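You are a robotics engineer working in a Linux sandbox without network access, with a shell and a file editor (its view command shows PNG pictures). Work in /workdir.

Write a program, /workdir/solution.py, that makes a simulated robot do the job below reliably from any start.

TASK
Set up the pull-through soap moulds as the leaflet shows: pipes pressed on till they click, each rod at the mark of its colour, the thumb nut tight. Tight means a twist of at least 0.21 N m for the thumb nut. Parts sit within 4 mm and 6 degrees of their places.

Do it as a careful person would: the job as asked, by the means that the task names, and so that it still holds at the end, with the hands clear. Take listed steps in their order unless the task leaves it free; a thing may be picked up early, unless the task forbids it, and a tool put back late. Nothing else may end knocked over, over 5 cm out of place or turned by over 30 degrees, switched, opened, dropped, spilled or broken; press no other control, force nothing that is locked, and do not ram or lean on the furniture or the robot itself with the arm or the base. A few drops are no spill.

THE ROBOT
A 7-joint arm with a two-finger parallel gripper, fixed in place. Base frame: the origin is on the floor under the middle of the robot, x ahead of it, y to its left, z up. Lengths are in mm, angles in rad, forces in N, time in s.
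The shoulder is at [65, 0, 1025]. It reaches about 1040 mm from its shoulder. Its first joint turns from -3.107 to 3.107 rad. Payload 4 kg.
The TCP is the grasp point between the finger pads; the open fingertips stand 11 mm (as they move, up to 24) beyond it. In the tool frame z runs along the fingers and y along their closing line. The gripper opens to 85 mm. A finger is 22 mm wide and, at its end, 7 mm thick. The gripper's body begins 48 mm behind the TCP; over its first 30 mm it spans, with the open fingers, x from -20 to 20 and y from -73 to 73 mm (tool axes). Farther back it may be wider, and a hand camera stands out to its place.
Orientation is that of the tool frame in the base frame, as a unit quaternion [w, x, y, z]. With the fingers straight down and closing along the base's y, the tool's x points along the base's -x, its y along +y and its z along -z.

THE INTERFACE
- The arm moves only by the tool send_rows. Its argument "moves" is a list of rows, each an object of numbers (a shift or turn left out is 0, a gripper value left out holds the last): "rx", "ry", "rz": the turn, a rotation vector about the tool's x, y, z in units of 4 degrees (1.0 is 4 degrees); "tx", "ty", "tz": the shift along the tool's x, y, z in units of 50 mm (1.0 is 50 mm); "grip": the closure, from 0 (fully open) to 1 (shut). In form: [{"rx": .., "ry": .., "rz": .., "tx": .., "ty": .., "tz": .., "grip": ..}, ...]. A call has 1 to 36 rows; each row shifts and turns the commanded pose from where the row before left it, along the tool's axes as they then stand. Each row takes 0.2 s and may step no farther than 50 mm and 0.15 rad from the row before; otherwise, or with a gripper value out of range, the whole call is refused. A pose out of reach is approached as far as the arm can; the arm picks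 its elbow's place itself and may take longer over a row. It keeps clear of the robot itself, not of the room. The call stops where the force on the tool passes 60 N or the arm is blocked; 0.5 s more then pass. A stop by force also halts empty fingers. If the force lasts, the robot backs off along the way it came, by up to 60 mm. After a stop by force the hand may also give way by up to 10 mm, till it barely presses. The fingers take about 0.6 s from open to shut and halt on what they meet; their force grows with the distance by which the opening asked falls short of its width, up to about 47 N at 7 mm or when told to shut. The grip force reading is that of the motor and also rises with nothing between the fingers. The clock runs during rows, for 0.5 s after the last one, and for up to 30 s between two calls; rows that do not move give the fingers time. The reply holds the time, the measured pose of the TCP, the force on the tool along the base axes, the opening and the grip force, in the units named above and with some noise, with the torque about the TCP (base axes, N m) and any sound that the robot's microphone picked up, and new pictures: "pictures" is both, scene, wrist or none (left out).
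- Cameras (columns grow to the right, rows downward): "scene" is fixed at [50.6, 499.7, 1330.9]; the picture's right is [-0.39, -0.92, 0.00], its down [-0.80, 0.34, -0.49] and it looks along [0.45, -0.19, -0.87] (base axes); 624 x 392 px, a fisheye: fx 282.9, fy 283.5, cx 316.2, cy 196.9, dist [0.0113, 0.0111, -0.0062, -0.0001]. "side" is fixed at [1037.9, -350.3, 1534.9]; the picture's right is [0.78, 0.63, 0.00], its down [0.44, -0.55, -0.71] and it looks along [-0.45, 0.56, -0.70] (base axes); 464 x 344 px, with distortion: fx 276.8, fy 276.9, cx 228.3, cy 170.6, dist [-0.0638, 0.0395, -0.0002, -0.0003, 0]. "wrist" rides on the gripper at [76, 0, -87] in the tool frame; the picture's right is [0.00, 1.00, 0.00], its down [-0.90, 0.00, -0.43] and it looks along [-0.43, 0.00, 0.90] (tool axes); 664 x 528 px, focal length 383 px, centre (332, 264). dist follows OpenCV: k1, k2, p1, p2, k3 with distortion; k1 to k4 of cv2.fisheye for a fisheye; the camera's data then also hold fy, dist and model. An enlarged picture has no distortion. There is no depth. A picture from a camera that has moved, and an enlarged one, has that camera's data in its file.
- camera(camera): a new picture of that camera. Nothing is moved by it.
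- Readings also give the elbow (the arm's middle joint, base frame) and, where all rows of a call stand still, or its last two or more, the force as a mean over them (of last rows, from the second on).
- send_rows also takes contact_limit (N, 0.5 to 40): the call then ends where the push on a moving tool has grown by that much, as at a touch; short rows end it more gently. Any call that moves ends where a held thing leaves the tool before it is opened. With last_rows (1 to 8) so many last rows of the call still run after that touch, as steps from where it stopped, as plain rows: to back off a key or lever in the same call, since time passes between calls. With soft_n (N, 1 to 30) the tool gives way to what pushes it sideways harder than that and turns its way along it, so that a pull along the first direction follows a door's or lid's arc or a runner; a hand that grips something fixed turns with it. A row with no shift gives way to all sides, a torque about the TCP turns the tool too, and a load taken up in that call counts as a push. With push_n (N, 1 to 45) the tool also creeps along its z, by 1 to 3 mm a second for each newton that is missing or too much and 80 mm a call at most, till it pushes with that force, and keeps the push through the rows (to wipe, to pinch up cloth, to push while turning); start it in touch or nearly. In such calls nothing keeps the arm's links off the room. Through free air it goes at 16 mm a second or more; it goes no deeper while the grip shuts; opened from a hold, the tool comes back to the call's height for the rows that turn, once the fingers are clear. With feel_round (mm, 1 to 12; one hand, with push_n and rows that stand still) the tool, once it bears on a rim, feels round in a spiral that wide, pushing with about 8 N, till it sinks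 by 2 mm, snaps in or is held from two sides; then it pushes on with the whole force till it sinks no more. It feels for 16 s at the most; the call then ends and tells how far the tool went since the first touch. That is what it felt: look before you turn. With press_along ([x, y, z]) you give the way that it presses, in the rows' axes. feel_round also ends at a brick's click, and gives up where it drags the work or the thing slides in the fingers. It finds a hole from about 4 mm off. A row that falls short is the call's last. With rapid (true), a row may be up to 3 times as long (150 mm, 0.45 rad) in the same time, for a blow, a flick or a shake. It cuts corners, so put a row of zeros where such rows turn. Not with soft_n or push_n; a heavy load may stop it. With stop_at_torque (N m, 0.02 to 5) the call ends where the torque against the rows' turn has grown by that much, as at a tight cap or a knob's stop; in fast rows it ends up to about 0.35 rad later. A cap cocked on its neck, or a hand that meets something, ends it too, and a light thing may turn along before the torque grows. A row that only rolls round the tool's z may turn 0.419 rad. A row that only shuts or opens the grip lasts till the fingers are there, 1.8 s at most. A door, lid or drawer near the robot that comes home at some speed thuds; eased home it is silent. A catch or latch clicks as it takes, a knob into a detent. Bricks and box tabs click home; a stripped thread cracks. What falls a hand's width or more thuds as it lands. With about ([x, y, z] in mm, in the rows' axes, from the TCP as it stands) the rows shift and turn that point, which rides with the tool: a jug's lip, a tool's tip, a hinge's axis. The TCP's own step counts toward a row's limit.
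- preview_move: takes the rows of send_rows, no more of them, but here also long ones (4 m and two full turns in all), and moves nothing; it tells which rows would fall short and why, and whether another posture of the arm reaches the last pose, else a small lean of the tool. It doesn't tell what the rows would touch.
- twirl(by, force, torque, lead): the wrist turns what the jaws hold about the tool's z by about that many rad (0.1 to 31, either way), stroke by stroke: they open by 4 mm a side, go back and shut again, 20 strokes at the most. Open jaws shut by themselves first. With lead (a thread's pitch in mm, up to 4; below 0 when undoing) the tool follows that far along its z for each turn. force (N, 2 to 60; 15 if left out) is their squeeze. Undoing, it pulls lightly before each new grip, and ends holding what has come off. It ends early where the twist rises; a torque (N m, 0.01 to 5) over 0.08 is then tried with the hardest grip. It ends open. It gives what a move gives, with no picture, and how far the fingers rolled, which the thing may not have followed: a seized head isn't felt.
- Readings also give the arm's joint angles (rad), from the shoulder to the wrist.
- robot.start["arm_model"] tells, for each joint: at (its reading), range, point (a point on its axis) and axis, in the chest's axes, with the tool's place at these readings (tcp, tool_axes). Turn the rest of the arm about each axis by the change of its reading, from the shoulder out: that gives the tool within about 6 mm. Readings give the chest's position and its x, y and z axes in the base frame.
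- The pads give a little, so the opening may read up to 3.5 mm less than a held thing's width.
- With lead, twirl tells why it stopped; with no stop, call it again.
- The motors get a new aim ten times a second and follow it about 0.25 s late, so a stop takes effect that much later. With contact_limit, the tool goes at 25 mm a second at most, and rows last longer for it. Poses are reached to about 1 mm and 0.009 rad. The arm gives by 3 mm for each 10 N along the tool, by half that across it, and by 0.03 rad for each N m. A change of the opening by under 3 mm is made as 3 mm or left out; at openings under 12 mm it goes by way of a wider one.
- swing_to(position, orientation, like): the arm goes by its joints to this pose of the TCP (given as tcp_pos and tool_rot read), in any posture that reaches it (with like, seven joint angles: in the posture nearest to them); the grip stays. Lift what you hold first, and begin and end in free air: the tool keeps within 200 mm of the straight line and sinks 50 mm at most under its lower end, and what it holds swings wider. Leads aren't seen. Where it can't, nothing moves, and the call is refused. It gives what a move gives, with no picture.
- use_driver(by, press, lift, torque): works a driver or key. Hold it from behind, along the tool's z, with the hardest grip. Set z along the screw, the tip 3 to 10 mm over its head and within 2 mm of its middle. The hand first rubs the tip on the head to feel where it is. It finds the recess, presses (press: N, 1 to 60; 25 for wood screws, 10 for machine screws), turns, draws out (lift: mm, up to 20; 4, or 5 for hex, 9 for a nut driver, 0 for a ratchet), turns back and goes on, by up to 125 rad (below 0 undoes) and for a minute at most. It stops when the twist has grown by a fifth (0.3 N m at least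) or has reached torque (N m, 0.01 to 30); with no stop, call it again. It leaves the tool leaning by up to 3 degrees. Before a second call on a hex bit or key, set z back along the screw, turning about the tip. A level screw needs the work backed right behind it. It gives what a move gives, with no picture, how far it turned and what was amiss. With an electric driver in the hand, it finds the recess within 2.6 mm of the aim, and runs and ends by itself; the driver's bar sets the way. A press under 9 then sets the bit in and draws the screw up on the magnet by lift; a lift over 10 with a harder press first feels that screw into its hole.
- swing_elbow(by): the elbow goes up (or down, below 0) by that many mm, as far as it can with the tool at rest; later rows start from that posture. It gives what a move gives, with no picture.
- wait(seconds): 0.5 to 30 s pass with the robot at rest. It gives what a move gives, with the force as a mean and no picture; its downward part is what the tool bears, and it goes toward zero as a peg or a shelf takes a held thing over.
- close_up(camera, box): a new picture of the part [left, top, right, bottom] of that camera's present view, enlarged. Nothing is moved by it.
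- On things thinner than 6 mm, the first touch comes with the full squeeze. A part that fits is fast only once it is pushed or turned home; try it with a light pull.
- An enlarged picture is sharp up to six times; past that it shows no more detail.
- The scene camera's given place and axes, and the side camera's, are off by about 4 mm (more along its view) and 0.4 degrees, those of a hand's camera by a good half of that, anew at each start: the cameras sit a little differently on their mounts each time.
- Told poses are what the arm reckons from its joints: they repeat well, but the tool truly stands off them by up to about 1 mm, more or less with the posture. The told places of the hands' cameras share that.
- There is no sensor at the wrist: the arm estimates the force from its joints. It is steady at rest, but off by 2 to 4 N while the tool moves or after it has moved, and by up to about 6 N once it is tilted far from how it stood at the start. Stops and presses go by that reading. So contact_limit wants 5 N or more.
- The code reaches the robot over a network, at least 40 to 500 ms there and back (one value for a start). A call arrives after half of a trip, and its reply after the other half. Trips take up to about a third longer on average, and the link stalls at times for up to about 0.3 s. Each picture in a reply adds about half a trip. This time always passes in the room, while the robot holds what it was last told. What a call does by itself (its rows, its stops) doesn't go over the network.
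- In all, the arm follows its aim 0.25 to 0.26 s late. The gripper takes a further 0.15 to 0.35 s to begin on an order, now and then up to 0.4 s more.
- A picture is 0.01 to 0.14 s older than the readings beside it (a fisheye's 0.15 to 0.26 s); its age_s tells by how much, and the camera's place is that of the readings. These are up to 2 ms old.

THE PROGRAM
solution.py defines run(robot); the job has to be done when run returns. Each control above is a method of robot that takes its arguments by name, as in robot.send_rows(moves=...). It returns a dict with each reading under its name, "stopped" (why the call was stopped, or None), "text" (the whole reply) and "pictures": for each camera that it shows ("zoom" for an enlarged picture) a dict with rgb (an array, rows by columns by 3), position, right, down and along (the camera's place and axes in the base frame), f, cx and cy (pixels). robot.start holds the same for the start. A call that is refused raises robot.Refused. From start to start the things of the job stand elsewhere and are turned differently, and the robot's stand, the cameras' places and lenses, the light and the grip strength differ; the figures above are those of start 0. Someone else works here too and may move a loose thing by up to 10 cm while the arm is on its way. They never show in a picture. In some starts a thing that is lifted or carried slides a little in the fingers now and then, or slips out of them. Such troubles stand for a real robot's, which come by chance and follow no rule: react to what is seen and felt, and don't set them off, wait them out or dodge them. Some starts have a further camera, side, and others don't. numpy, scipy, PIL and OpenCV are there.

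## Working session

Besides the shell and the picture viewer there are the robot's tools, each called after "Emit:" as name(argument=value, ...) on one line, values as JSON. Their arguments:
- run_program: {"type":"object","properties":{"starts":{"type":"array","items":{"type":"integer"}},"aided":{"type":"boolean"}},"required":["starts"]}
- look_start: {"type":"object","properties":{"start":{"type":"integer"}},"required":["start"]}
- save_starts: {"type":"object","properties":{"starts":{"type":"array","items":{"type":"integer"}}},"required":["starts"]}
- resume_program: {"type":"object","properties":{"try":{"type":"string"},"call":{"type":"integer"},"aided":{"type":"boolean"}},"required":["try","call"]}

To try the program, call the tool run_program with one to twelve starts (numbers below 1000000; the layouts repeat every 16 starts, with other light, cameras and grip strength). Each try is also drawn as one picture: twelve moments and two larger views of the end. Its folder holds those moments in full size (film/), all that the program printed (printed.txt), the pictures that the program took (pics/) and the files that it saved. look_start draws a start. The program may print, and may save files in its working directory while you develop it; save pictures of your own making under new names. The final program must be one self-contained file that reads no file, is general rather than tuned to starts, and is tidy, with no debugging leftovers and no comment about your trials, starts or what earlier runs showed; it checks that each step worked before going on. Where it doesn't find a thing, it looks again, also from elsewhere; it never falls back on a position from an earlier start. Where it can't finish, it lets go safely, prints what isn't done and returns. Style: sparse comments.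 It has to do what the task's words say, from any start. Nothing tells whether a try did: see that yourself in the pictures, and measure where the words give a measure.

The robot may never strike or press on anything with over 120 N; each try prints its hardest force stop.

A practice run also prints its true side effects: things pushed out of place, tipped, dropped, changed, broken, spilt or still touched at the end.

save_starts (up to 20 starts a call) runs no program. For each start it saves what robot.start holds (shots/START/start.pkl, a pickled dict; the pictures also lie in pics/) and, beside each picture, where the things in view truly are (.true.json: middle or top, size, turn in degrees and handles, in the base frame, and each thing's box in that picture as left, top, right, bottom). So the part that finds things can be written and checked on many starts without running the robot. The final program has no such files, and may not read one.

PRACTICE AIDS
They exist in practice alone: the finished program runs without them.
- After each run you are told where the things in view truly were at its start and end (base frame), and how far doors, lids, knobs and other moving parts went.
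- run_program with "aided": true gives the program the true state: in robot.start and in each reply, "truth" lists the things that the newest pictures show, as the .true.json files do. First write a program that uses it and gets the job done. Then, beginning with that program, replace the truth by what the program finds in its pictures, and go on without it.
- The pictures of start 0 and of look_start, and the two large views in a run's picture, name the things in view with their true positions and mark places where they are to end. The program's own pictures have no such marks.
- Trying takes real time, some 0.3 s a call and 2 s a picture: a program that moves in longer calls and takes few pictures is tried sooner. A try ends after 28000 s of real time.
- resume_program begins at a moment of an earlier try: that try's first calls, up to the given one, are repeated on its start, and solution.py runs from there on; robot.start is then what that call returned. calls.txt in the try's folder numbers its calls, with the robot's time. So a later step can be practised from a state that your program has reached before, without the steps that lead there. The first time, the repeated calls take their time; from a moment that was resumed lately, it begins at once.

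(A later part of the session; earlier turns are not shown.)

```bash
cd /workdir; ls; ls runs | tail -30; cat u13.py; cat lg.sh
```

```text
c1.py
data
dev.py
dev2.py
devlib.py
dv.py
e1.py
e2.py
e3.py
e4.py
e5.py
ed.py
g1.py
g2.py
g3.py
g4.py
geo.py
lab.py
lg.sh
mk.sh
mont.py
o1.txt
o2.txt
par.sh
pics
resume.txt
runs
shots
sol_026.py
solution.py
src
src_old1
src_old2
src_old3
src_old4
src_old5
st.py
start0
sv.py
t1.py
t10.py
t11.py
t12.py
t13.py
t14.py
t15.py
t16.py
t2.py
t3.py
t4.py
t5.py
t6.py
t7.py
t8.py
t9.py
t9d.py
truth_util.py
u1.py
u10.py
u11.py
u12.py
u13.py
u14.py
u15.py
u16.py
u17.py
u2.py
u3.py
u4.py
u5.py
u6.py
u7.py
u8.py
u9.py
v
024_start47
025_start38
025_start39
025_start41
025_start42
025_start43
025_start44
025_start45
025_start46
026_start112
026_start113
026_start114
026_start115
026_start116
026_start117
026_start118
026_start119
026_start120
026_start121
027_start113
028_start113
029_start113
030_start113
030_start116
030_start122
030_start123
030_start124
030_start125
030_start126
030_start127
import glob,re,numpy as np
for d in sorted(glob.glob('runs/02[2-5]_*')):
    L=open(d+'/log.txt').read().split('\n')
    for i,l in enumerate(L):
        if 'left the tool' in l:
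            tcp=np.array(re.search(r'tcp \[(.*?)\]',l).group(1).split(),float)
            name=next((re.search(r'PRINT the (.*) has slipped',x).group(1) for x in L[i:i+8] if 'has slipped' in x),'??')
            pk=next(x for x in L[:i][::-1] if 'PICK' in x)
            p0=np.array(re.search(r'\[(.*?)\]',pk).group(1).split(),float)
            pitch=re.search(r'pitch (\S+)',pk).group(1)
            pl=next((x for x in L[i:] if ' place [<'+name in x),None)
            p=np.array(re.search(r'<.*?\[(.*?)\]',pl).group(1).split(),float) if pl else None
            print(d[5:],name,'pitch',pitch,'from',p0.round(),'tcp',tcp.round(),'->',None if p is None else p.round(), re.search(r'\] t(\S+)',pl).group(1) if pl else '', 'd %.0f'%np.linalg.norm((p-tcp)[:2]) if pl else '')
#!/bin/bash
# lg.sh run[_startN] from to [pattern to leave out]
f=$(ls -d runs/$1* | head -1)/log.txt
awk -v a=$2 -v b=$3 '$1>=a && $1<=b' $f | grep -v -E "${4:-XXXX}" | cut -c1-200
```

```bash
cd /workdir; cat src/a_shapes.py src/b_arm.py
```

```text
"""Sets up the pull-through soap moulds: bungs, pipes, rods, yoke, thumb nut.

Lengths are in mm. A pose is a 4x4 matrix. A part's frame has its origin in the
middle of its underside and z along its axis, as it stands in the finished mould.
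"""
import contextlib
import functools
import itertools
from dataclasses import dataclass

import cv2
import numpy as np
from numpy.linalg import inv, norm
from scipy.spatial.transform import Rotation

UP = np.array([0.0, 0.0, 1.0])
THIRDS = np.radians([0, 120, 240])
COLOURS = ("brown", "pink", "green")

BENCH_GUESS = 740.0
BOARD = 8.0
STAND_TOP, SOCKET_FLOOR, SOCKET_RING = 24.0, 18.0, 58.0
SHOULDER_Z, STUD_TOP, PITCH = 155.0, 183.0, 1.25


class Trouble(Exception):
    """A step did not work out."""


class NoWay(Trouble):
    """The arm cannot get to a pose."""


class Slipped(Trouble):
    """The held thing has left the fingers."""


class GivenUp(Exception):
    """The job cannot be finished."""


# ---------------------------------------------------------------- poses

def pose(turn=None, at=(0, 0, 0)):
    out = np.eye(4)
    if turn is not None:
        out[:3, :3] = turn
    out[:3, 3] = at
    return out


def shift(x=0.0, y=0.0, z=0.0):
    return pose(at=(x, y, z))


def spin(axis, angle):
    i, j = {"x": (1, 2), "y": (2, 0), "z": (0, 1)}[axis]
    out = np.eye(4)
    out[i, i] = out[j, j] = np.cos(angle)
    out[j, i], out[i, j] = np.sin(angle), -np.sin(angle)
    return out


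def apply(frame, points):
    return np.asarray(points, float) @ frame[:3, :3].T + frame[:3, 3]


def unit(v):
    return v / (norm(v, axis=-1, keepdims=True) + 1e-12)


def heading(angle):
    return np.stack([np.cos(angle), np.sin(angle), np.zeros_like(angle)], -1)


def rotvec(turn):
    return Rotation.from_matrix(turn).as_rotvec()


def turn_of(vector):
    return Rotation.from_rotvec(vector).as_matrix()


def blend(a, b, share):
    turn = a[:3, :3] @ turn_of(share * rotvec(a[:3, :3].T @ b[:3, :3]))
    return pose(turn, a[:3, 3] + share * (b[:3, 3] - a[:3, 3]))


def tilt(frame):
    return np.degrees(np.arccos(np.clip(frame[2, 2], -1, 1)))


def levelled(frame):
    """The frame turned the shortest way till its z points up."""
    axis = unit(np.cross(frame[:3, 2], UP))
    return pose(turn_of(axis * np.radians(tilt(frame))) @ frame[:3, :3], frame[:3, 3])


def squared(frame):
    """The frame turned about its z till its y lies level."""
    return frame @ spin("z", np.arctan2(frame[2, 1], frame[2, 0]))


# ---------------------------------------------------------------- solids

def cylinder(radius, z0, z1, x=0.0, y=0.0):
    """A solid: middle, half sizes, turn about z, and whether it is round."""
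    return [x, y, (z0 + z1) / 2, radius, radius, (z1 - z0) / 2, 0, 1]


def box(x0, x1, y0, y1, z0, z1, angle=0.0):
    middle = apply(spin("z", angle), [(x0 + x1) / 2, (y0 + y1) / 2, (z0 + z1) / 2])
    return [*middle, abs(x1 - x0) / 2, abs(y1 - y0) / 2, abs(z1 - z0) / 2, angle, 0]


def in_axes_of(solids, v):
    c, s = np.cos(solids[:, 6]), np.sin(solids[:, 6])
    return v[..., 0] * c + v[..., 1] * s, v[..., 1] * c - v[..., 0] * s, v[..., 2] + 0 * c


def distance(solids, points):
    """The least signed distance of the points from the solids."""
    if not len(points):
        return np.inf
    x, y, z = in_axes_of(solids, points[:, None] - solids[:, :3])
    is_round = solids[:, 7] > 0
    gaps = np.stack([np.where(is_round, np.hypot(x, y), abs(x)) - solids[:, 3],
                     np.where(is_round, -1e3, abs(y) - solids[:, 4]), abs(z) - solids[:, 5]])
    return float((norm(np.maximum(gaps, 0), axis=0) + np.minimum(gaps.max(0), 0)).min())


def shadowed(solids, points, eye, inset=0.5):
    """Which points the solids hide from the eye."""
    start = in_axes_of(solids, points[:, None] - solids[:, :3])
    way = [w + 1e-9 for w in in_axes_of(solids, (eye - points)[:, None])]
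    half = solids[:, 3:6].T - inset
    ends = np.sort([[(k * h - s) / w for s, w, h in zip(start, way, half)] for k in (-1, 1)], 0)
    enter, leave = ends[0].max(0), ends[1].min(0)
    a, b = way[0] ** 2 + way[1] ** 2, start[0] * way[0] + start[1] * way[1]
    root = np.sqrt(np.maximum(b * b - a * (start[0] ** 2 + start[1] ** 2 - half[0] ** 2), 0))
    is_round = solids[:, 7] > 0
    enter = np.where(is_round, np.maximum(enter, (-b - root) / a), enter)
    leave = np.where(is_round, np.minimum(leave, (-b + root) / a), leave)
    return (np.maximum(enter, 0) < np.minimum(leave, 1)).any(1)


def skin(solids, step=8.0):
    """Points spread over the surfaces of the solids."""
    out = []
    for *middle, hx, hy, hz, angle, is_round in solids:
        xs, ys, zs = (np.linspace(-h, h, int(2 * h / step) + 2) for h in (hx, hy, hz))
        grid = np.stack(np.meshgrid(xs, ys, zs), -1).reshape(-1, 3)
        if is_round:
            ring = hx * heading(np.linspace(0, 2 * np.pi, int(8 * hx / step) + 5)[:-1])
            caps = grid[(abs(grid[:, 2]) == hz) & (norm(grid[:, :2], axis=1) < hx)]
            grid = np.vstack([caps] + [ring + UP * z for z in zs])
        else:
            grid = grid[(abs(grid) == (hx, hy, hz)).any(1)]
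        out.append(apply(shift(*middle) @ spin("z", angle), grid))
    return np.vstack(out)


SOLIDS = {kind: np.array(solids, float) for kind, solids in {
    "stand": [cylinder(106, 0, SOCKET_FLOOR), cylinder(8, SOCKET_FLOOR, SHOULDER_Z),
              cylinder(4, SHOULDER_Z, STUD_TOP), cylinder(106, SOCKET_FLOOR, STAND_TOP)],
    "bung": [cylinder(28, 0, 18), cylinder(24.7, 18, 27), cylinder(22, 27, 30)],
    "pipe": [cylinder(28, 0, 120)],
    "rod": [cylinder(24, 0, 4), cylinder(2.5, 4, 104), cylinder(6, 104, 145), cylinder(3, 145, 149)],
    "yoke": [box(0, 92, -12, 12, 0, 12, a) for a in THIRDS],
    "nut": [cylinder(9, 0, 7), cylinder(16, 7, 20)],
    "leaflet": [box(-210, 210, 0.577 * z - 6, 190, z, z + 33) for z in range(0, 264, 33)],
}.items()}
SKINS = {kind: skin(solids, 24 if kind == "leaflet" else 8) for kind, solids in SOLIDS.items()}

WIDTHS = {"bung": 56.0, "pipe": 56.0, "rod": 12.0, "yoke": 24.0, "nut": 33.0}
STEM = 5.0
LENGTHS = {kind: points[:, 2].max() for kind, points in SKINS.items()}


@dataclass(eq=False)
class Thing:
    kind: str
    frame: np.ndarray
    colour: str = ""
    fitted: tuple = ()
    lost: bool = False
    sought: bool = False
    steady: bool = False
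    clicked: bool = False
    score: float = 0.0
    failures: int = 0

    @property
    def name(self):
        return f"{self.colour} {self.kind}".strip()

    @property
    def middle(self):
        return apply(self.frame, UP * (30 if self.kind == "stand" else LENGTHS[self.kind] / 2))

    def at(self, frame):
        return Thing(self.kind, frame, self.colour)

    def cloud(self):
        return apply(self.frame, SKINS[self.kind])


# ---------------------------------------------------------------- the hand

FULL_OPEN = 85.0


def fingertip(opening):
    """How far the fingertips stand beyond the TCP."""
    return np.sqrt(57.15 ** 2 - (opening / 2 - 6) ** 2) - 32.6


@functools.cache
def hand_solids(opening):
    y, tip = opening / 2, fingertip(opening)
    solids = []
    for side in (-1, 1):
        solids += [box(-11, 11, side * y, side * (y + 8), tip - 14, tip),
                   box(-11, 11, side * y, side * (y + 14), tip - 38, tip - 14),
                   box(-16, 16, side * (y - 3), side * (y + 26), tip - 50, tip - 38),
                   box(-20, 20, side * (y * 0.6 - 3), side * (y * 0.6 + 48), tip - 64, tip - 50)]
    solids += [box(-20, 20, -63 - y / 4, 63 + y / 4, -92, -48), cylinder(38, -310, -92),
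               box(-54, -33, -20, 20, -120, -80), box(35, 98, -22, 22, -122, -76),
               box(30, 75, -47, 47, -160, -132)]
    return np.array(solids, float)


@functools.cache
def hand_corners(opening):
    return [skin(solid[None], 1e3) for solid in hand_solids(opening)]


def hand_points(tool, opening, load=None):
    """The corners of the hand, and the skin of a load (kind, pose in the hand)."""
    return apply(tool, np.vstack(hand_corners(opening) + ([apply(load[1], SKINS[load[0]])] if load else [])))


# ---------------------------------------------------------------- kinematics

SHOULDER = np.array([60.0, 0.0, 1025.0])
UPPER_ARM, FOREARM, HAND = 420.8, 314.3, 309.5
REACH, FARTHEST = 724.0, 940.0
OVER_ALL, STRIDE, RUNG = 205.0, 60.0, 20.0
WALL_GAP = 26.0
JOINT_ROOM = np.array([2.9, 2.05, 2.9, 2.42, 2.9, 1.93, 2.85])
DRAWN_UP = np.array([0.0, 0.0, 1.3])
SWIVELS = np.array([0, -0.2, 0.2, -0.4, 0.4, -0.6, 0.6, -0.8, 0.8])
OWN_BODY = np.array([cylinder(25, 700, 1500, -60, 170), box(-50, 25, 100, 240, 1475, 1535),
                     box(-120, 160, -130, 220, 600, 745)], float)
OWN_COLUMN = np.array([cylinder(55, 740, 1090, *SHOULDER[:2])], float)


def bearing(point):
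    return np.arctan2(point[1] - SHOULDER[1], point[0] - SHOULDER[0])


def forward(q):
    """The tool's pose, and points along the arm from the shoulder to the TCP."""
    upper = shift(*SHOULDER) @ spin("z", q[0]) @ spin("y", q[1]) @ shift(z=UPPER_ARM)
    lower = upper @ spin("z", -q[2]) @ spin("y", q[3]) @ shift(z=FOREARM)
    tool = lower @ spin("z", -q[4]) @ spin("y", q[5]) @ spin("z", np.pi - q[6]) @ shift(z=HAND)
    joints = [SHOULDER, upper[:3, 3], lower[:3, 3], tool[:3, 3]]
    return tool, np.vstack([np.linspace(a, b, 7) for a, b in zip(joints, joints[1:])])


def pieces(start, end):
    """Postures that cut a swing into pieces which keep near their straight lines, as the robot demands."""
    path = np.array([forward(q)[0][:3, 3] for q in np.linspace(start, end, 9)])
    sag = min(path[0, 2], path[-1, 2]) - path[:, 2].min()
    if sag < 30 and norm(path - np.linspace(path[0], path[-1], 9), axis=1).max() < 170:
        return [end]
    half = (start + end) / 2
    return pieces(start, half) + pieces(half, end)


def sunk(q, by):
    """A posture close by that has the tool lower."""
    tool = forward(q)[0]
    nudged = [forward(q + nudge)[0] for nudge in 1e-4 * np.eye(7)]
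    rates = np.array([np.r_[(t - tool)[:3, 3], HAND * rotvec(t[:3, :3] @ tool[:3, :3].T)] for t in nudged]) / 1e-4
    return q + np.linalg.lstsq(rates.T, [0, 0, -by, 0, 0, 0], rcond=0.01)[0]


def detour(first, last, number):
    """Postures to pass: none at first, then with the arm more and more drawn up, then scattered ones too."""
    share = (0, 0.2, 0.45, 1)[number] if number < 4 else number % 3 / 2
    stops = np.array([first, last])
    stops[:, 1:4] += share * (DRAWN_UP - stops[:, 1:4])
    if number > 3:
        stops += np.random.default_rng(number).normal(size=7) * (0.15, 0.3, 0.4, 0.3, 0.4, 0.4, 0)
    return [first, *stops, last] if number else [first, last]


def roll_pitch_roll(m):
    first = np.arctan2(m[1, 2], m[0, 2])
    for a in (first, first - np.copysign(np.pi, first)):
        rest = spin("z", -a)[:3, :3] @ m[:3, :3]
        yield a, np.arctan2(rest[0, 2], rest[2, 2]), np.arctan2(rest[1, 0], rest[1, 1])


def postures(tool):
    """Joint angles that reach the pose, those with the elbow highest first."""
    wrist = tool[:3, 3] - HAND * tool[:3, 2] - SHOULDER
    span = norm(wrist)
    if not 280 < span < REACH:
        return
    elbow = np.arccos((span ** 2 - UPPER_ARM ** 2 - FOREARM ** 2) / (2 * UPPER_ARM * FOREARM))
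    pitch = (np.arctan2(norm(wrist[:2]), wrist[2])
             - np.arctan2(FOREARM * np.sin(elbow), UPPER_ARM + FOREARM * np.cos(elbow)))
    upright = spin("z", np.arctan2(wrist[1], wrist[0])) @ spin("y", pitch)
    for swivel in SWIVELS:
        upper = pose(turn_of(wrist / span * swivel)) @ upright
        a, b, c = min(roll_pitch_roll(upper), key=lambda e: abs(e[2]))
        rest = (upper @ spin("y", elbow))[:3, :3].T @ tool[:3, :3] * (-1, -1, 1)
        for d, e, f in sorted(roll_pitch_roll(rest), key=lambda e: abs(e[0])):
            q = np.array([a, b, -c, elbow, -d, e, -f])
            if (abs(q) < JOINT_ROOM).all() and abs(e) > 0.2 and abs(d) < 2.2:
                yield q


def within_reach(tool):
    """The pose, drawn level towards the robot as far as its reach asks."""
    wrist = tool[:3, 3] - HAND * tool[:3, 2] - SHOULDER
    room = np.sqrt(max((REACH - 4) ** 2 - wrist[2] ** 2, 0))
    return shift(*(-unit(wrist[:2]) * max(norm(wrist[:2]) - room, 0))) @ tool


def hand_pose(at, azimuth, lean, roll=0.0):
    """Fingers down and leaning outward; with no roll the camera is on the outer side."""
    return (shift(*at) @ spin("z", azimuth) @ spin("y", -np.radians(lean))
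            @ spin("z", np.radians(roll)) @ spin("x", np.pi))


# ---------------------------------------------------------------- the room

PARTS = [("yoke", "", 1), ("bung", "", 3), *(("rod", c, 1) for c in COLOURS), ("nut", "", 1), ("pipe", "", 3)]


class Room:
    """What stands on and around the bench; up to the height `unknown` there may be more."""

    def __init__(self):
        self.level = BENCH_GUESS
        self.unknown = 280.0
        self.stand, self.leaflet = (Thing(kind, np.eye(4), lost=True) for kind in ("stand", "leaflet"))
        self.parts = [Thing(kind, np.eye(4), colour, lost=True)
                      for kind, colour, count in PARTS for _ in range(count)]
        self.bare = self.spots = np.zeros((0, 3))
        self.walls = np.zeros((0, 3))  # inward normal and offset
        self.flats = np.zeros((0, 8))

    @property
    def things(self):
        """All whose place is known."""
        return [t for t in (self.stand, self.leaflet, *self.parts) if not (t.lost or t.fitted and self.stand.lost)]

    def others(self, thing):
        return [t for t in self.things if t is not thing]

    def obstacles(self, but=()):
        return np.vstack([np.zeros((0, 3))] + [t.cloud() for t in self.things if t not in but])

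    def wall_room(self, points):
        """How far the points keep from the walls, which low down stand a little off the bench's ends."""
        gaps = points[:, :2] @ self.walls[:, :2].T - self.walls[:, 2]
        return (gaps + WALL_GAP * (points[:, 2:] < self.level + 80)).min(initial=np.inf)

    def allows(self, q):
        """Whether the arm keeps clear of the robot itself and of the walls."""
        spine = forward(q)[1]
        return (distance(OWN_BODY[:2], spine) > 80 and distance(OWN_BODY[2:], spine) > 40
                and distance(OWN_COLUMN, spine[14:]) > 75 and self.wall_room(spine[:19]) > 65)

    def postures(self, tool):
        return filter(self.allows, postures(tool))

    def posture(self, tool):
        return next(self.postures(tool), None)

    def clearance(self, tool, opening, cloud, load=None):
        """How far the hand, and a load (kind, pose in the hand), keep from the cloud and the walls."""
        local = apply(inv(tool), cloud)
        local = local[(abs(local - (20, 0, -60)) < (190, 150, 280)).all(1)]
        gap = distance(hand_solids(opening), local[(abs(local - (20, 0, -140)) < (115, 110, 200)).all(1)])
        if load:
            gap = min(gap, distance(SOLIDS[load[0]], apply(inv(load[1]), local)))
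        return min(gap, self.wall_room(hand_points(tool, opening, load)))

    def headroom(self, tool, opening, load=None):
        return hand_points(tool, opening, load)[:, 2].min() - self.level - self.unknown

    def tip_room(self, tool, opening, but):
        """How far the corners of the hand keep from the bench and all that is on it."""
        points = hand_points(tool, opening)
        gaps = [points[:, 2].min() - self.level]
        near = self.flats[norm(self.flats[:, :2] - tool[:2, 3], axis=1) < 130]
        if len(near):
            gaps.append(distance(near, points[points[:, 2] < self.level + 30]))
        return min(gaps + [distance(SOLIDS[t.kind], apply(inv(t.frame), points))
                           for t in self.things if t is not but and norm(t.middle - tool[:3, 3]) < 260])

    def free_places(self, radius, thing):
        """Handy places on bare wood with that much room round them, the best first."""
        def cells(points):
            return tuple((points[:, :2] // 8).astype(int).clip(-200, 199).T + 200)

        def room_within(points, but=np.zeros((0, 3))):
            inside = np.zeros((400, 400), np.uint8)
            inside[cells(points)] = 1
            inside[cells(but)] = 0
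            return 8 * cv2.distanceTransform(inside, cv2.DIST_L2, 5)[cells(self.bare)] - 6

        space, inland = room_within(self.bare, self.obstacles(but=[thing])), room_within(self.spots)
        reach = norm((self.bare - SHOULDER)[:, :2], axis=1)
        merit = (np.minimum(space, radius + 40) + 0.25 * np.minimum(inland, 170)
                 - 0.3 * np.maximum(abs(reach - 470) - 110, 0) - 0.07 * norm(self.bare - thing.middle, axis=1))
        places = []
        for k in np.argsort(-merit):
            if space[k] > radius and len(places) < 9 and all(norm(self.bare[k] - p) > 70 for p in places):
                places.append(self.bare[k])
        return places


# ---------------------------------------------------------------- the arm

class Arm:
    """Moves the robot, and keeps track of its aim and of what it holds."""

    def __init__(self, robot, room):
        self.robot, self.room = robot, room
        self.held, self.in_hand, self.heard = None, None, ""
        self.note(robot.start)
        self.aim = self.tool.copy()

    def note(self, reply):
        w, x, y, z = reply["tool_rot"]
        self.tool = pose(Rotation.from_quat([x, y, z, w]).as_matrix(), reply["tcp_pos"])
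        self.joints = np.array(reply["joint angles"])
        self.opening = reply["grip_width"]
        self.reply = reply
        self.heard += str(reply.get("heard", ""))
        if self.held:
            thing = self.held
            thing.frame = self.tool @ self.in_hand
            if "left the tool" in (reply["stopped"] or "") or self.opening < 1:
                self.aim, self.held, thing.lost = self.tool.copy(), None, True
                raise Slipped(f"the {thing.name} has slipped out of the fingers")
        return reply

    @property
    def load(self):
        return (self.held.kind, self.in_hand) if self.held else None

    def rows(self, moves, **options):
        return self.note(self.robot.send_rows(moves=moves, pictures="none", **options))

    def line(self, goal, step=30.0, **options):
        """Goes straight to the pose; tells whether it got there."""
        start, step = self.aim, min(step, 15) if self.held else step
        way, turn = goal[:3, 3] - start[:3, 3], rotvec(start[:3, :3].T @ goal[:3, :3])
        count = int(np.clip(np.ceil(max(norm(way) / step, norm(turn) / 0.1)), 1, 36))
        keys = ("tx", "ty", "tz", "rx", "ry", "rz")
        moves = []
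        for k in range(count):
            along = blend(start, goal, k / count)[:3, :3].T @ way / 50
            moves.append(dict(zip(keys, (np.r_[along, np.degrees(turn) / 4] / count).tolist())))
        reply = self.rows(moves, **options)
        if "out of reach" in reply["text"]:
            self.aim = self.tool.copy()
            return False
        if reply["stopped"]:
            share = (self.tool[:3, 3] - start[:3, 3]) @ way / (way @ way + 1e-9)
            self.aim = blend(start, goal, share) if norm(way) > 1 else self.tool.copy()
            return False
        self.aim = goal
        return True

    def push(self, force, seconds=2.4, **options):
        reply = self.rows([{}] * int(seconds / 0.2), push_n=force, **options)
        self.aim = self.tool.copy()
        return reply

    def twirl(self, by, torque):
        """Turns what is between the fingers; tells whether the twist has reached the torque."""
        reply = self.note(self.robot.twirl(by=by, force=15, torque=torque, lead=float(np.copysign(PITCH, by))))
        self.aim = self.tool.copy()
        return "torque asked for" in (reply["stopped"] or "")

    def grip(self, opening):
        closure = float(np.clip(1 - opening / FULL_OPEN, 0, 1))
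        return self.rows([{"grip": closure}])

    def swing(self, goal, q, splits=2):
        """Goes by the joints; in halves where the whole would tip a held thing too far."""
        x, y, z, w = Rotation.from_matrix(goal[:3, :3]).as_quat().tolist()
        try:
            reply = self.robot.swing_to(position=goal[:3, 3].tolist(), orientation=[w, x, y, z],
                                        like=q.tolist())
        except self.robot.Refused:
            half = (self.joints + q) / 2
            return (splits > 0 and self.swing(forward(half)[0], half, splits - 1)
                    and self.swing(goal, q, splits - 1))
        self.note(reply)
        self.aim = self.tool.copy() if reply["stopped"] else goal
        if reply["stopped"]:
            raise Trouble(f"the arm was stopped on its way: {reply['stopped']}")
        return True

    def passable(self, tools, cloud, margin):
        room = self.room
        return all(room.headroom(t, self.opening, self.load) > margin
                   and room.clearance(t, self.opening, cloud, self.load) > margin for t in tools)

    def swing_is_clear(self, start, end, cloud, margin):
        qs = np.linspace(start, end, int(abs(end - start).max() / 0.07) + 3)
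        return ((abs(end) < JOINT_ROOM).all() and all(self.room.allows(q) for q in qs[2:])
                and self.passable((forward(q)[0] for q in qs), cloud, margin))

    def climbs(self, low, high, cloud):
        """Whether the straight way between the poses is clear."""
        gaps = [self.room.clearance(blend(low, high, s), self.opening, cloud, self.load) for s in np.linspace(0, 1, 12)]
        return min(gaps) > min(3, gaps[0] - 1)

    def summit(self, low, height, cloud, margin):
        """A pose that high over the bench, with room round it and a clear way down to the low one."""
        room = self.room
        top = shift(z=max(height - room.unknown - room.headroom(low, self.opening, self.load), 0)) @ low
        for aside, turn in [(0, 0), *itertools.product((35, 80), np.radians([0, 60, -60, 120, -120, 180]))]:
            high = within_reach(shift(*-aside * heading(bearing(low[:3, 3]) + turn)) @ top)
            if (self.passable([high], cloud, margin + 2) and room.posture(high) is not None
                    and self.climbs(low, high, cloud)):
                return high

    def routes(self, goal, cloud):
        """Ways to above the pose, low with a load and else over everything: (lift, postures, end)."""
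        @functools.cache
        def legs(height, margin):
            lift, above = (self.summit(t, height, cloud, margin) for t in (self.aim, goal))
            if lift is None or above is None:
                return []
            first = min(self.room.postures(lift), key=lambda q: norm(q - self.joints))
            first = first if norm(lift - self.aim) > 1 else self.joints
            return [(lift, first, last, above) for last in itertools.islice(self.room.postures(above), 3)]

        levels = [(height, 18) for height in (OVER_ALL, OVER_ALL + 40, OVER_ALL + 90, 160, 110, 60, 20)]
        if self.held:
            levels = [(height, 30) for height in (55, 95, 135, 175)] + levels
        for number, (height, margin) in itertools.product(range(18), levels):
            for lift, first, last, above in legs(height, margin):
                swings = list(itertools.pairwise(detour(first, last, number)))
                if all(self.swing_is_clear(*ends, cloud, margin) for ends in swings):
                    yield lift, [first] + [q for ends in swings for q in pieces(*ends)], above

    def gently(self, lift, stops, above, goal, cloud):
        """The route in short strides, each as low as the room allows, so that a slipping load doesn't go far."""
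        ladders = [[stops[0]]]
        for a, b in itertools.pairwise(stops):
            path = np.array([(forward(q)[0] @ self.in_hand)[:3, 3] for q in np.linspace(a, b, 9)])
            strides = int(norm(np.diff(path, axis=0), axis=1).sum() / STRIDE) + 1
            ladders += [[q] for q in np.linspace(a, b, strides + 1)[1:]]
        for rungs in ladders:
            for _ in range(int((self.room.headroom(forward(rungs[0])[0], self.opening, self.load) - 32) / RUNG)):
                lower = sunk(rungs[-1], RUNG)
                if not self.swing_is_clear(rungs[-1], lower, cloud, 21):
                    break
                rungs.append(lower)

        def lowered(high, rungs):
            return shift(z=-RUNG * (len(rungs) - 1)) @ high

        for low, high, rungs in ((self.aim, lift, ladders[0]), (goal, above, ladders[-1])):
            while len(rungs) > 1 and not (lowered(high, rungs)[2, 3] > low[2, 3]
                                          and self.climbs(low, lowered(high, rungs), cloud)):
                rungs.pop()
        k = 0
        while k < len(ladders) - 1:
            a, b = ladders[k:k + 2]
            if max(len(a), len(b)) == 1 or abs(len(a) - len(b)) < 5 and self.swing_is_clear(a[-1], b[-1], cloud, 18):
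                k += 1
            else:
                max(a, b, key=len).pop()
                k = max(k - 1, 0)
        return lowered(lift, ladders[0]), [rungs[-1] for rungs in ladders], lowered(above, ladders[-1])

    def hover(self, goal):
        """Goes through free air to where the pose lies clear below."""
        cloud = self.room.obstacles(but=[self.held])
        for _ in range(3):
            for route in itertools.islice(self.routes(goal, cloud), 4):
                lift, (_, *stops), above = self.gently(*route, goal, cloud) if self.held else route
                if norm(lift - self.aim) > 1 and not self.line(lift):
                    break
                if abs(stops - self.joints).max() < 0.15 and self.line(above):
                    return
                poses = [forward(q)[0] for q in stops[:-1]] + [above]
                if all(self.swing(t, q) for t, q in zip(poses, stops)):
                    return
                if norm(lift - self.aim) > 1:
                    break
        raise NoWay("found no way for the arm")

    def go(self, goal, step=30.0):
        if norm(goal - self.aim) > 0.01 and not self.line(goal, step):
            raise NoWay("the arm fell short of its aim")
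```

```bash
cd /workdir; cat src/e_plan.py
```

```text
# ---------------------------------------------------------------- choosing grips

PLAY = 13.0
BACK_OFF = 80.0
SPARE = 2.0
COMFORTABLE = 3.0

# Holds, the best first: pitch of the fingers against the axis, height on the axis, depth of the tips past that.
HOLDS = {
    "bung": [(p, 14.5, 4) for p in (0, 12, 24)] + [(p, 10, d) for p in (45, 60, 90, 135, 120) for d in (6, 0)]
            + [(p, 10, 2) for p in (180, 160)],
    "pipe": [(p, 104, 12) for p in (0, 8, 16)] + [(p, 94, 12) for p in (45, 35, 55, 70, 90, 110, 125)]
            + [(p, z, d) for d in (12, 7, 4) for p in (90, 75, 105) for z in (60, 88, 108)],
    "rod": [(p, 128, 14) for p in (0, 10, 20, 30)] + [(p, 118, d) for p in (52, 45, 62) for d in (10, 5)]
           + [(p, z, d) for p in (52, 62, 97, 75, 115, 130) for z, d in ((72, 4), (50, 6), (35, 4))],
    "yoke": [(p, 6, 4) for p in (0, 8, 20, 35)],
    "nut": [(p, 14, d) for p in (0, 15, 30, 45, 60, 90, 120, 135) for d in (6, 3, 0)]
           + [(150, z, 0) for z in (13, 12, 11)] + [(p, 12, 3) for p in (180, 160)],
}
RAISING_HOLDS = {"bung": (45, 10, 6), "pipe": (45, 94, 12), "rod": (52, 72, 4), "yoke": (35, 6, 4), "nut": (45, 14, 3)}
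FITTING_PITCH = {"bung": 7, "pipe": 10, "rod": 35, "yoke": 10, "nut": 7}
RAISING_PITCH = 66

# Where a part ends on the stand: off the middle, up, and how far above that it first meets something.
SEATS = {"bung": (SOCKET_RING, SOCKET_FLOOR, 6), "pipe": (SOCKET_RING, 36, 12), "rod": (SOCKET_RING, 48, 108),
         "yoke": (0, 156, 41), "nut": (0, 168, 15)}


def hold(kind, pitch, height, depth):
    """The part's poses in the hand, with the camera on either side; on a stem it has to face the disc."""
    width = width_at(kind, height)
    hand = (shift(22 * (kind == "yoke"), 0, height) @ spin("y", np.radians(pitch)) @ spin("x", np.pi)
            @ shift(z=depth - fingertip(width)))
    return [inv(hand @ spin("z", a)) for a in ((0,) if width == STEM and pitch < RAISING_PITCH else (np.pi, 0))]


def width_at(kind, height):
    return STEM if kind == "rod" and height < 100 else WIDTHS[kind]


def width_in(kind, in_hand):
    return width_at(kind, apply(inv(in_hand), UP * 18)[2])


def pitch_of(in_hand):
    return 180 - tilt(in_hand)


def likenesses(kind, frame):
    """Frames in which the part looks the same."""
    if kind == "yoke":
        return [frame @ spin("z", a) for a in THIRDS]
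    return [squared(frame) @ spin("z", a) for a in np.radians(np.arange(0, 360, 10))]


def nearest_like(kind, goal, frame):
    if kind == "yoke":
        return min(likenesses(kind, goal), key=lambda f: norm(f[:3, :3] - frame[:3, :3]))
    return goal @ pose(levelled(inv(goal) @ frame)[:3, :3])


def strain(q):
    return ((q / JOINT_ROOM) ** 6).sum() + 0.1 * q[6] ** 2 + 0.3 * q[2] ** 2 + 0.2 * q[4] ** 2 + np.exp(-4 * q[3])


class Planner:
    def __init__(self, room):
        self.room = room

    def stance(self, thing, frames, in_hand, rise=30.0, near=None, spare=SPARE):
        """The best pose of the tool, and its cost, with the thing in the hand and in one of the frames.

        spare: room that a plan keeps in hand for what the thing's true place and hold will differ by.
        """
        room, width = self.room, width_in(thing.kind, in_hand)
        cloud = room.obstacles(but=[thing])
        options = []
        for frame in frames:
            tool = frame @ inv(in_hand)
            q = room.posture(tool) if tool[2, 2] < -0.4 and abs(tool[2, 1]) < 0.7 else None
            if q is not None:
                cost = strain(q) + 6 * abs(tool[2, 1]) * (abs(frame[2, 2]) < 0.9)
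                options.append((cost + (0 if near is None else 8 * norm((tool - near)[:3, :3])), tool))
        best = None
        for cost, tool in sorted(options, key=lambda o: o[0]):
            if best and best[0] < cost:
                break
            path = [shift(z=z) @ tool for z in np.linspace(10, rise, 4)]
            path += [tool @ shift(z=-z) for z in (30, 55, BACK_OFF)]
            if any(room.posture(shift(z=2 * spare) @ path[k]) is None for k in (3, -1)):
                continue
            if min(room.tip_room(tool, w, thing) for w in (width, width + PLAY)) < spare - 0.8:
                continue
            gap = min(room.clearance(t, width + PLAY, cloud) for t in path)
            if gap > spare + 1.5 and room.clearance(tool, width + PLAY, cloud) > spare - 0.5:
                best = min(best or (np.inf,), (cost + 3 * max(1 - gap / 14, 0), tool), key=lambda o: o[0])
        return best

    def at_seat(self, thing, seat, in_hand, spare=SPARE):
        if seat is not None and pitch_of(in_hand) < FITTING_PITCH[thing.kind] + 3:
            return self.stance(thing, likenesses(thing.kind, seat), in_hand, SEATS[thing.kind][2] + 25, spare=spare)

    def rests(self, thing, lying):
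        """Frames for setting the thing down on free wood, upright or with its top towards the robot."""
        kind = thing.kind
        size = LENGTHS[kind] / 2 if lying else norm(SKINS[kind][:, :2], axis=1).max()
        for place in self.room.free_places(size + 14, thing):
            for turn in np.radians([180, 135, 225, 90, 270] if lying else [0]):
                lean = np.radians(lying * (97 if kind == "rod" else 90))
                frame = spin("z", bearing(place) + turn) @ spin("y", lean) @ shift(z=-LENGTHS[kind] / 2)
                yield shift(*place - UP * apply(frame, SKINS[kind])[:, 2].min()) @ frame

    def at_rest(self, thing, in_hand, lying, spare=SPARE):
        """The frame to set the thing down in, so that it is easy to take again, and the tool's pose for it."""
        if not lying and pitch_of(in_hand) > RAISING_PITCH:
            return None
        kind = thing.kind
        next_holds = hold(kind, *(RAISING_HOLDS[kind] if lying else HOLDS[kind][0]))
        options = []
        for frame in self.rests(thing, lying):
            frames = frames_of(kind, frame)
            onward = [s[0] for s in (self.stance(thing, frames, h) for h in next_holds) if s]
            stance = onward and self.stance(thing, likenesses(kind, frame), in_hand, spare=spare)
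            if stance:
                options.append((max(stance[0], min(onward)), frame, stance[1]))
                if options[-1][0] < COMFORTABLE:
                    break
        return min(options, key=lambda o: o[0])[1:] if options else None

    def grasps(self, thing, seat):
        """Holds that let the thing be fitted; else stood up; else laid down handier; else just moved."""
        frames = frames_of(thing.kind, thing.frame)

        @functools.cache
        def takes(how):
            stances = [(self.stance(thing, frames, in_hand), in_hand) for in_hand in hold(thing.kind, *how)]
            return sorted(((*stance, in_hand) for stance, in_hand in stances if stance), key=lambda s: s[0])

        for limit, ends_well in ((FITTING_PITCH[thing.kind], lambda h: self.at_seat(thing, seat, h)),
                                 (RAISING_PITCH, lambda h: self.at_rest(thing, h, False)),
                                 (155, lambda h: self.at_rest(thing, h, True)),
                                 (np.inf, lambda h: True)):
            for easy, how in itertools.product((True, False), HOLDS[thing.kind]):
                for cost, tool, in_hand in takes(how) if how[0] < limit else ():
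                    if (cost < COMFORTABLE) == easy and ends_well(in_hand):
                        yield tool, in_hand

    def grasp(self, thing, seat):
        """The best grasp, or a later one once that has failed repeatedly."""
        grasps = list(itertools.islice(self.grasps(thing, seat), thing.failures // 2 + 1))
        return grasps[thing.failures // 2 % len(grasps)] if grasps else None

    def blocker(self, thing, seat, loose):
        """A neighbour that leaves no room to take the thing, and can be taken itself."""
        for other in sorted(loose, key=lambda t: norm(t.middle - thing.middle))[:4]:
            if other is not thing and self.grasp(other, None):
                other.lost = True
                freed = self.grasp(thing, seat)
                other.lost = False
                if freed:
                    return other


def frames_of(kind, frame):
    """A pipe may be taken either way up."""
    ends = [frame, frame @ shift(z=LENGTHS[kind]) @ spin("x", np.pi)] if kind == "pipe" else [frame]
    return [f for end in ends for f in likenesses(kind, end)]
```

```bash
cd /workdir; cat src/f_job.py
```

```text
# ---------------------------------------------------------------- the job

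SLOTS = [(kind, socket) for kind, (out, *_) in SEATS.items() for socket in range(3 if out else 1)]
THREAD = 8.0
TIGHTEN = 0.4


class Job:
    def __init__(self, robot):
        self.room = Room()
        self.arm = Arm(robot, self.room)
        self.eyes = Eyes(self.arm)
        self.planner = Planner(self.room)
        self.tight = False

    def undone(self):
        return [slot for slot in SLOTS if not any(t.fitted == slot for t in self.room.parts)]

    def seat(self, kind, socket):
        out, up, _ = SEATS[kind]
        return self.room.stand.frame @ spin("z", THIRDS[socket]) @ shift(out, 0, up)

    def loose(self):
        return [t for t in self.room.parts if not (t.fitted or t.lost or t is self.arm.held)]

    def uncovered(self):
        """The fitted parts that nothing has been put on yet."""
        fitted = [t for t in self.room.parts if t.fitted]
        return [t for t in fitted if not any(
            SLOTS.index(o.fitted) > SLOTS.index(t.fitted) and (o.fitted[1] == t.fitted[1] or not SEATS[o.kind][0])
            for o in fitted)]

    def on_stand(self, thing):
        return norm((thing.cloud() - self.room.stand.middle)[:, :2], axis=1).min() < 100

    # Taking and setting down

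    def approach(self, tool):
        """Goes to the pose, and looks on the way down whether anything has been moved."""
        self.arm.hover(tool)
        self.eyes.review([self.room.stand, *self.loose(), *self.uncovered()])
        self.arm.go(tool)

    def close_on(self, thing, tool, in_hand):
        arm = self.arm
        width = width_in(thing.kind, in_hand)
        thing.failures += 1
        arm.grip(FULL_OPEN if width > 30 else 60)
        self.approach(tool @ shift(z=-BACK_OFF))
        self.eyes.confirm(thing)
        stance = self.planner.stance(thing, frames_of(thing.kind, thing.frame), in_hand, near=tool, spare=0)
        if not stance or norm((stance[1] - tool)[:3, :3]) > 0.45:
            raise Trouble(f"the {thing.name} lies otherwise than it seemed")
        tool = stance[1]
        arm.grip(width + PLAY)
        arm.go(tool @ shift(z=-BACK_OFF + 20))
        if not arm.line(tool, 5, contact_limit=7):
            if norm((arm.tool - tool)[:3, 3]) > 4:
                self.back_off()
                raise Trouble(f"the fingers met something at the {thing.name}")
            arm.line(arm.tool @ shift(z=-1))
        arm.grip(0)
        if not max(width - 4, 1) < arm.opening < width + 2.5:
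            self.let_go(width)
            raise Trouble(f"the fingers missed the {thing.name}")
        arm.held, arm.in_hand = thing, in_hand

    def pick(self, thing, tool, in_hand):
        arm = self.arm
        self.close_on(thing, tool, in_hand)
        low = arm.aim
        if not arm.line(shift(z=30) @ low, 5, contact_limit=20) and arm.tool[2, 3] < low[2, 3] + 15:
            arm.line(low, 5)
            self.let_go()
            raise Trouble(f"the {thing.name} is held fast")
        self.check_hold()
        thing.failures = 0

    def check_hold(self):
        thing = self.arm.held
        if not self.eyes.in_fingers():
            self.put_away()
            raise Trouble(f"the {thing.name} could not be made out in the hand")

    def line_up(self, goal, height):
        """Brings the held thing to that height over the goal; the arm's own error is mended in part."""
        arm, thing = self.arm, self.arm.held
        want = shift(z=height) @ nearest_like(thing.kind, goal, thing.frame)
        tool = want @ inv(arm.in_hand)
        if norm((want - thing.frame)[:3, :3]) > 0.07 and not self.planner.stance(
                thing, [shift(z=-height) @ want], arm.in_hand, height, near=tool, spare=0):
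            raise Trouble(f"the {thing.name} sits askew in the hand")
        arm.line(blend(tool, want @ inv(thing.frame) @ arm.aim, 0.4), 3)

    def height_over(self, goal):
        return (self.arm.tool @ self.arm.in_hand)[2, 3] - goal[2, 3]

    def lower(self, goal, to, step):
        """Lowers the held thing till it is that high over the goal or touches; gives its height."""
        self.arm.line(shift(z=to - self.height_over(goal)) @ self.arm.aim, step, contact_limit=6)
        return self.height_over(goal)

    def back_off(self):
        self.arm.line(self.arm.aim @ shift(z=-BACK_OFF), 12)

    def let_go(self, width=None):
        arm = self.arm
        arm.held = None
        arm.grip((width or arm.opening + 0.5) + PLAY)
        self.back_off()

    def set_down(self):
        """Stands the held thing on free wood, or lays it there if the hold doesn't allow that."""
        arm, thing, room = self.arm, self.arm.held, self.room
        rest = (self.planner.at_rest(thing, arm.in_hand, lying=False, spare=0)
                or self.planner.at_rest(thing, arm.in_hand, lying=True, spare=0))
        if not rest:
            return self.put_away()
        goal, tool = rest
        self.approach(shift(z=30) @ tool)
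        for height in (15, 6):
            self.check_hold()
            self.line_up(goal, height)
        if self.lower(goal, -4, 1.0) > 4:
            room.bare = room.bare[norm((room.bare - thing.middle)[:, :2], axis=1) > 30]
            arm.line(shift(z=30) @ arm.aim, 6)
            raise Trouble(f"the place for the {thing.name} is not free")
        self.let_go()
        settled = thing.at(nearest_like(thing.kind, goal, thing.frame))
        thing.frame = shift(*(thing.middle - settled.middle)[:2]) @ settled.frame
        self.eyes.confirm(thing)

    def put_away(self):
        """Lowers the held thing by touch alone onto free wood, however it sits in the hand, and lets go."""
        arm, thing, room = self.arm, self.arm.held, self.room
        for place in room.free_places(SPANS[thing.kind] + 12, thing) + room.free_places(45, thing):
            turn = spin("z", bearing(place) - bearing(thing.middle))
            tool = pose((turn @ arm.aim)[:3, :3], place + turn[:3, :3] @ (arm.aim[:3, 3] - thing.middle))
            tool = shift(z=50 - room.headroom(tool, arm.opening, arm.load)) @ tool
            with contextlib.suppress(NoWay):
                arm.hover(tool)
                arm.go(tool)
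                break
        arm.line(shift(z=3 - room.headroom(arm.aim, arm.opening)) @ arm.aim, 5, contact_limit=6)
        thing.lost = True
        self.let_go()

    # Fitting

    def insert(self, slot, tool):
        arm, thing = self.arm, self.arm.held
        entry = SEATS[thing.kind][2]
        self.approach(shift(z=entry + 25) @ tool)
        self.eyes.confirm(self.room.stand)
        seat = self.seat(*slot)
        for height in (entry + 10, entry + 3):
            self.check_hold()
            self.line_up(seat, height)
        arm.heard = ""
        if thing.kind == "pipe" and not thing.clicked:
            self.sink(seat, entry, 6)
            self.press()
        else:
            self.sink(seat, entry, THREAD + 2 if thing.kind == "nut" else 2.5)
        self.finish(slot)

    def finish(self, slot):
        thing = self.arm.held
        if thing.kind == "nut":
            self.screw(self.seat(*slot))
        self.let_go(WIDTHS[thing.kind])
        self.check_seat(thing, slot)

    def sink(self, seat, entry, enough):
        """Lowers the held thing into its seat, feeling round wherever it is held up."""
        arm = self.arm
        if self.lower(seat, entry - 9, 1.0) < entry - 7 and entry > 8:
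            self.lower(seat, -4, 4.0)
        for _ in range(3):
            if self.height_over(seat) < enough:
                return
            arm.push(9, 0.4, feel_round=3)
            if self.height_over(seat) > enough:
                self.lower(seat, -4, 3.0)
        if self.height_over(seat) > enough + 1.5:
            arm.line(shift(z=entry + 20 - self.height_over(seat)) @ arm.aim, 8)
            raise Trouble(f"the {arm.held.name} would not go in")

    def press(self):
        """Presses the pipe on, harder and harder till it clicks."""
        arm, pipe, start = self.arm, self.arm.held, self.arm.aim
        for force in (20, 28, 35, 41, 45, 45, None):
            if force:
                arm.push(force)
            else:
                arm.line(shift(z=-16) @ arm.aim, 1.5)
            arm.line(shift(z=arm.tool[2, 3] - start[2, 3]) @ start, 3)
            pipe.clicked = "snap" in arm.heard or "click" in arm.heard
            if pipe.clicked:
                return

    def screw(self, seat):
        """Runs the nut down and tightens it, till the twist is there twice over."""
        arm = self.arm
        height = min(self.height_over(seat), THREAD)
        home = pose(arm.aim[:3, :3], seat[:3, 3] + UP * inv(hold("nut", *HOLDS["nut"][0])[0])[2, 3])
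        arm.held, self.tight = None, False
        for _ in range(8):
            stopped = arm.twirl(12, TIGHTEN)
            height -= arm.reply.get("fingers rolled", 0) * PITCH / (2 * np.pi)
            if stopped and height > THREAD - 3:
                arm.twirl(-5, TIGHTEN)
                height = min(height + 1, THREAD)
            elif stopped and arm.twirl(2, TIGHTEN):
                self.tight = True
                return
            if arm.opening < WIDTHS["nut"] + 5:
                arm.grip(WIDTHS["nut"] + PLAY)
            arm.line(shift(z=max(height - 1, 0)) @ home, 3, contact_limit=8)

    def check_seat(self, thing, slot):
        """One close picture will do if it agrees; else views from all round decide."""
        eyes, seat = self.eyes, self.seat(*slot)
        placed = nearest_like(thing.kind, seat, thing.frame)
        for thorough in (False, True):
            views = eyes.look_round(apply(seat, UP * 30), 380) if thorough else [eyes.look()]
            seen = views and eyes.recognise(thing, placed, views, FLAT)
            if seen:
                off, sight = seen.middle - thing.at(placed).middle, unit(seen.middle - views[0].camera[:3, 3])
                doubt = 0 if thorough else sight * np.clip(off @ sight, -2.5, 2.5)
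                if norm(off - doubt) < (3.5 if thorough else 2.5) and tilt(seen.frame) < 5:
                    thing.frame = placed
                    return self.accept(thing, slot)
        thing.frame, thing.lost = (seen.frame, False) if seen else (thing.frame, True)
        raise Trouble(f"the {thing.name} is not seated")

    def accept(self, thing, slot):
        if thing.kind == "pipe" and not thing.clicked:
            raise Trouble("the pipe has not clicked")
        if thing.kind == "nut" and not self.tight:
            raise Trouble("the nut is not tight")
        thing.fitted = slot

    # Deciding what to do next

    def seek_lost(self, wanted):
        """Finds again what has been moved or dropped; a part may well have fallen into a seat."""
        room = self.room
        for thing in (room.stand, *room.parts):
            needed = thing is room.stand or thing in wanted and all(t.lost for t in wanted)
            if thing.lost and (needed or not thing.sought):
                seats = [self.seat(*slot) for slot in SLOTS if slot[0] == thing.kind]
                self.eyes.seek(thing, seats if self.on_stand(thing) else [], needed)
                if thing.lost and needed:
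                    raise GivenUp(f"the {thing.name} is nowhere in sight")
                if thing.fitted and (thing.lost or not self.sits_in(thing, thing.fitted)):
                    thing.fitted = ()
                return True

    def doubt(self, slot):
        """Has the missing parts, and those that the slot rests on, looked for again."""
        for thing in self.uncovered():
            thing.lost |= thing.fitted[1] == slot[1] or not SEATS[slot[0]][0]
        for thing in self.room.parts:
            thing.sought = thing.steady = False

    def sits_in(self, thing, slot, higher=0.0):
        off = thing.middle - thing.at(self.seat(*slot)).middle
        return norm(off - UP * np.clip(off[2], 0, higher)) < 3.5 and tilt(thing.frame) < 5

    def take_one_of(self, things, seat):
        for thing in things:
            grasp = self.planner.grasp(thing, seat)
            if grasp:
                return self.pick(thing, *grasp)
        for thing in things:
            blocker = self.planner.blocker(thing, seat, self.loose())
            if blocker:
                return self.pick(blocker, *self.planner.grasp(blocker, None))
        things[0].lost = True
        raise Trouble(f"there is no room to take the {things[0].name}")

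    def advance(self, slot):
        """Takes the next step towards having that part in place."""
        arm, (kind, socket) = self.arm, slot
        colour = self.eyes.marks[socket] if kind == "rod" else ""
        wanted = [t for t in self.room.parts if (t.kind, t.colour) == (kind, colour) and not t.fitted]
        if self.seek_lost(wanted):
            return
        seat = self.seat(*slot)
        strays = [t for t in self.loose() if self.on_stand(t) and t not in wanted and t.failures < 6]
        if arm.held:
            stance = arm.held in wanted and not strays and self.planner.at_seat(arm.held, seat, arm.in_hand, 0)
            return self.insert(slot, stance[1]) if stance else self.set_down()
        if strays:
            return self.take_one_of(strays, None)
        wanted = [t for t in wanted if not t.lost]
        for thing in wanted:
            if self.sits_in(thing, slot) and (kind in ("bung", "rod", "yoke") or thing.clicked):
                return self.accept(thing, slot)
            grasp = kind == "nut" and self.sits_in(thing, slot, THREAD) and self.planner.grasp(thing, seat)
            if grasp:
                self.close_on(thing, *grasp)
                return self.finish(slot)
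        wanted.sort(key=lambda t: (not self.on_stand(t), t.failures // 3, abs(t.frame[2, 2]) < 0.9))
        self.take_one_of(wanted, seat)

    def begin(self):
        self.rise(1130 - self.arm.aim[2, 3])
        for _ in range(3):
            try:
                return self.eyes.survey()
            except Trouble as trouble:
                print(trouble)
        raise GivenUp("the bench could not be surveyed")

    def do(self):
        self.begin()
        steps = dict.fromkeys(SLOTS, 0)
        while self.undone():
            slot = self.undone()[0]
            steps[slot] += 1
            if steps[slot] > 40:
                raise GivenUp(f"the {slot[0]} could not be fitted")
            if steps[slot] % 12 == 0:
                self.doubt(slot)
            try:
                self.advance(slot)
            except Slipped as trouble:
                print(trouble)
                self.rise(60)
                self.arm.grip(FULL_OPEN)
            except (Trouble, self.arm.robot.Refused) as trouble:
                print(trouble)

    def rise(self, by):
        self.arm.line(within_reach(shift(z=by) @ self.arm.aim), 15)

    def withdraw(self):
        for _ in range(3):
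            with contextlib.suppress(Trouble, self.arm.robot.Refused):
                if self.arm.held:
                    self.put_away()
        self.arm.held = None
        self.rise(80)
        self.arm.grip(FULL_OPEN)


def run(robot):
    job = Job(robot)
    try:
        job.do()
        print("Done: pipes clicked on, rods at their marks, yoke on, thumb nut tight.")
    except Exception as reason:
        print(f"Stopped: {reason}. Not done:", ", ".join(kind for kind, _ in job.undone()))
    finally:
        job.withdraw()
```

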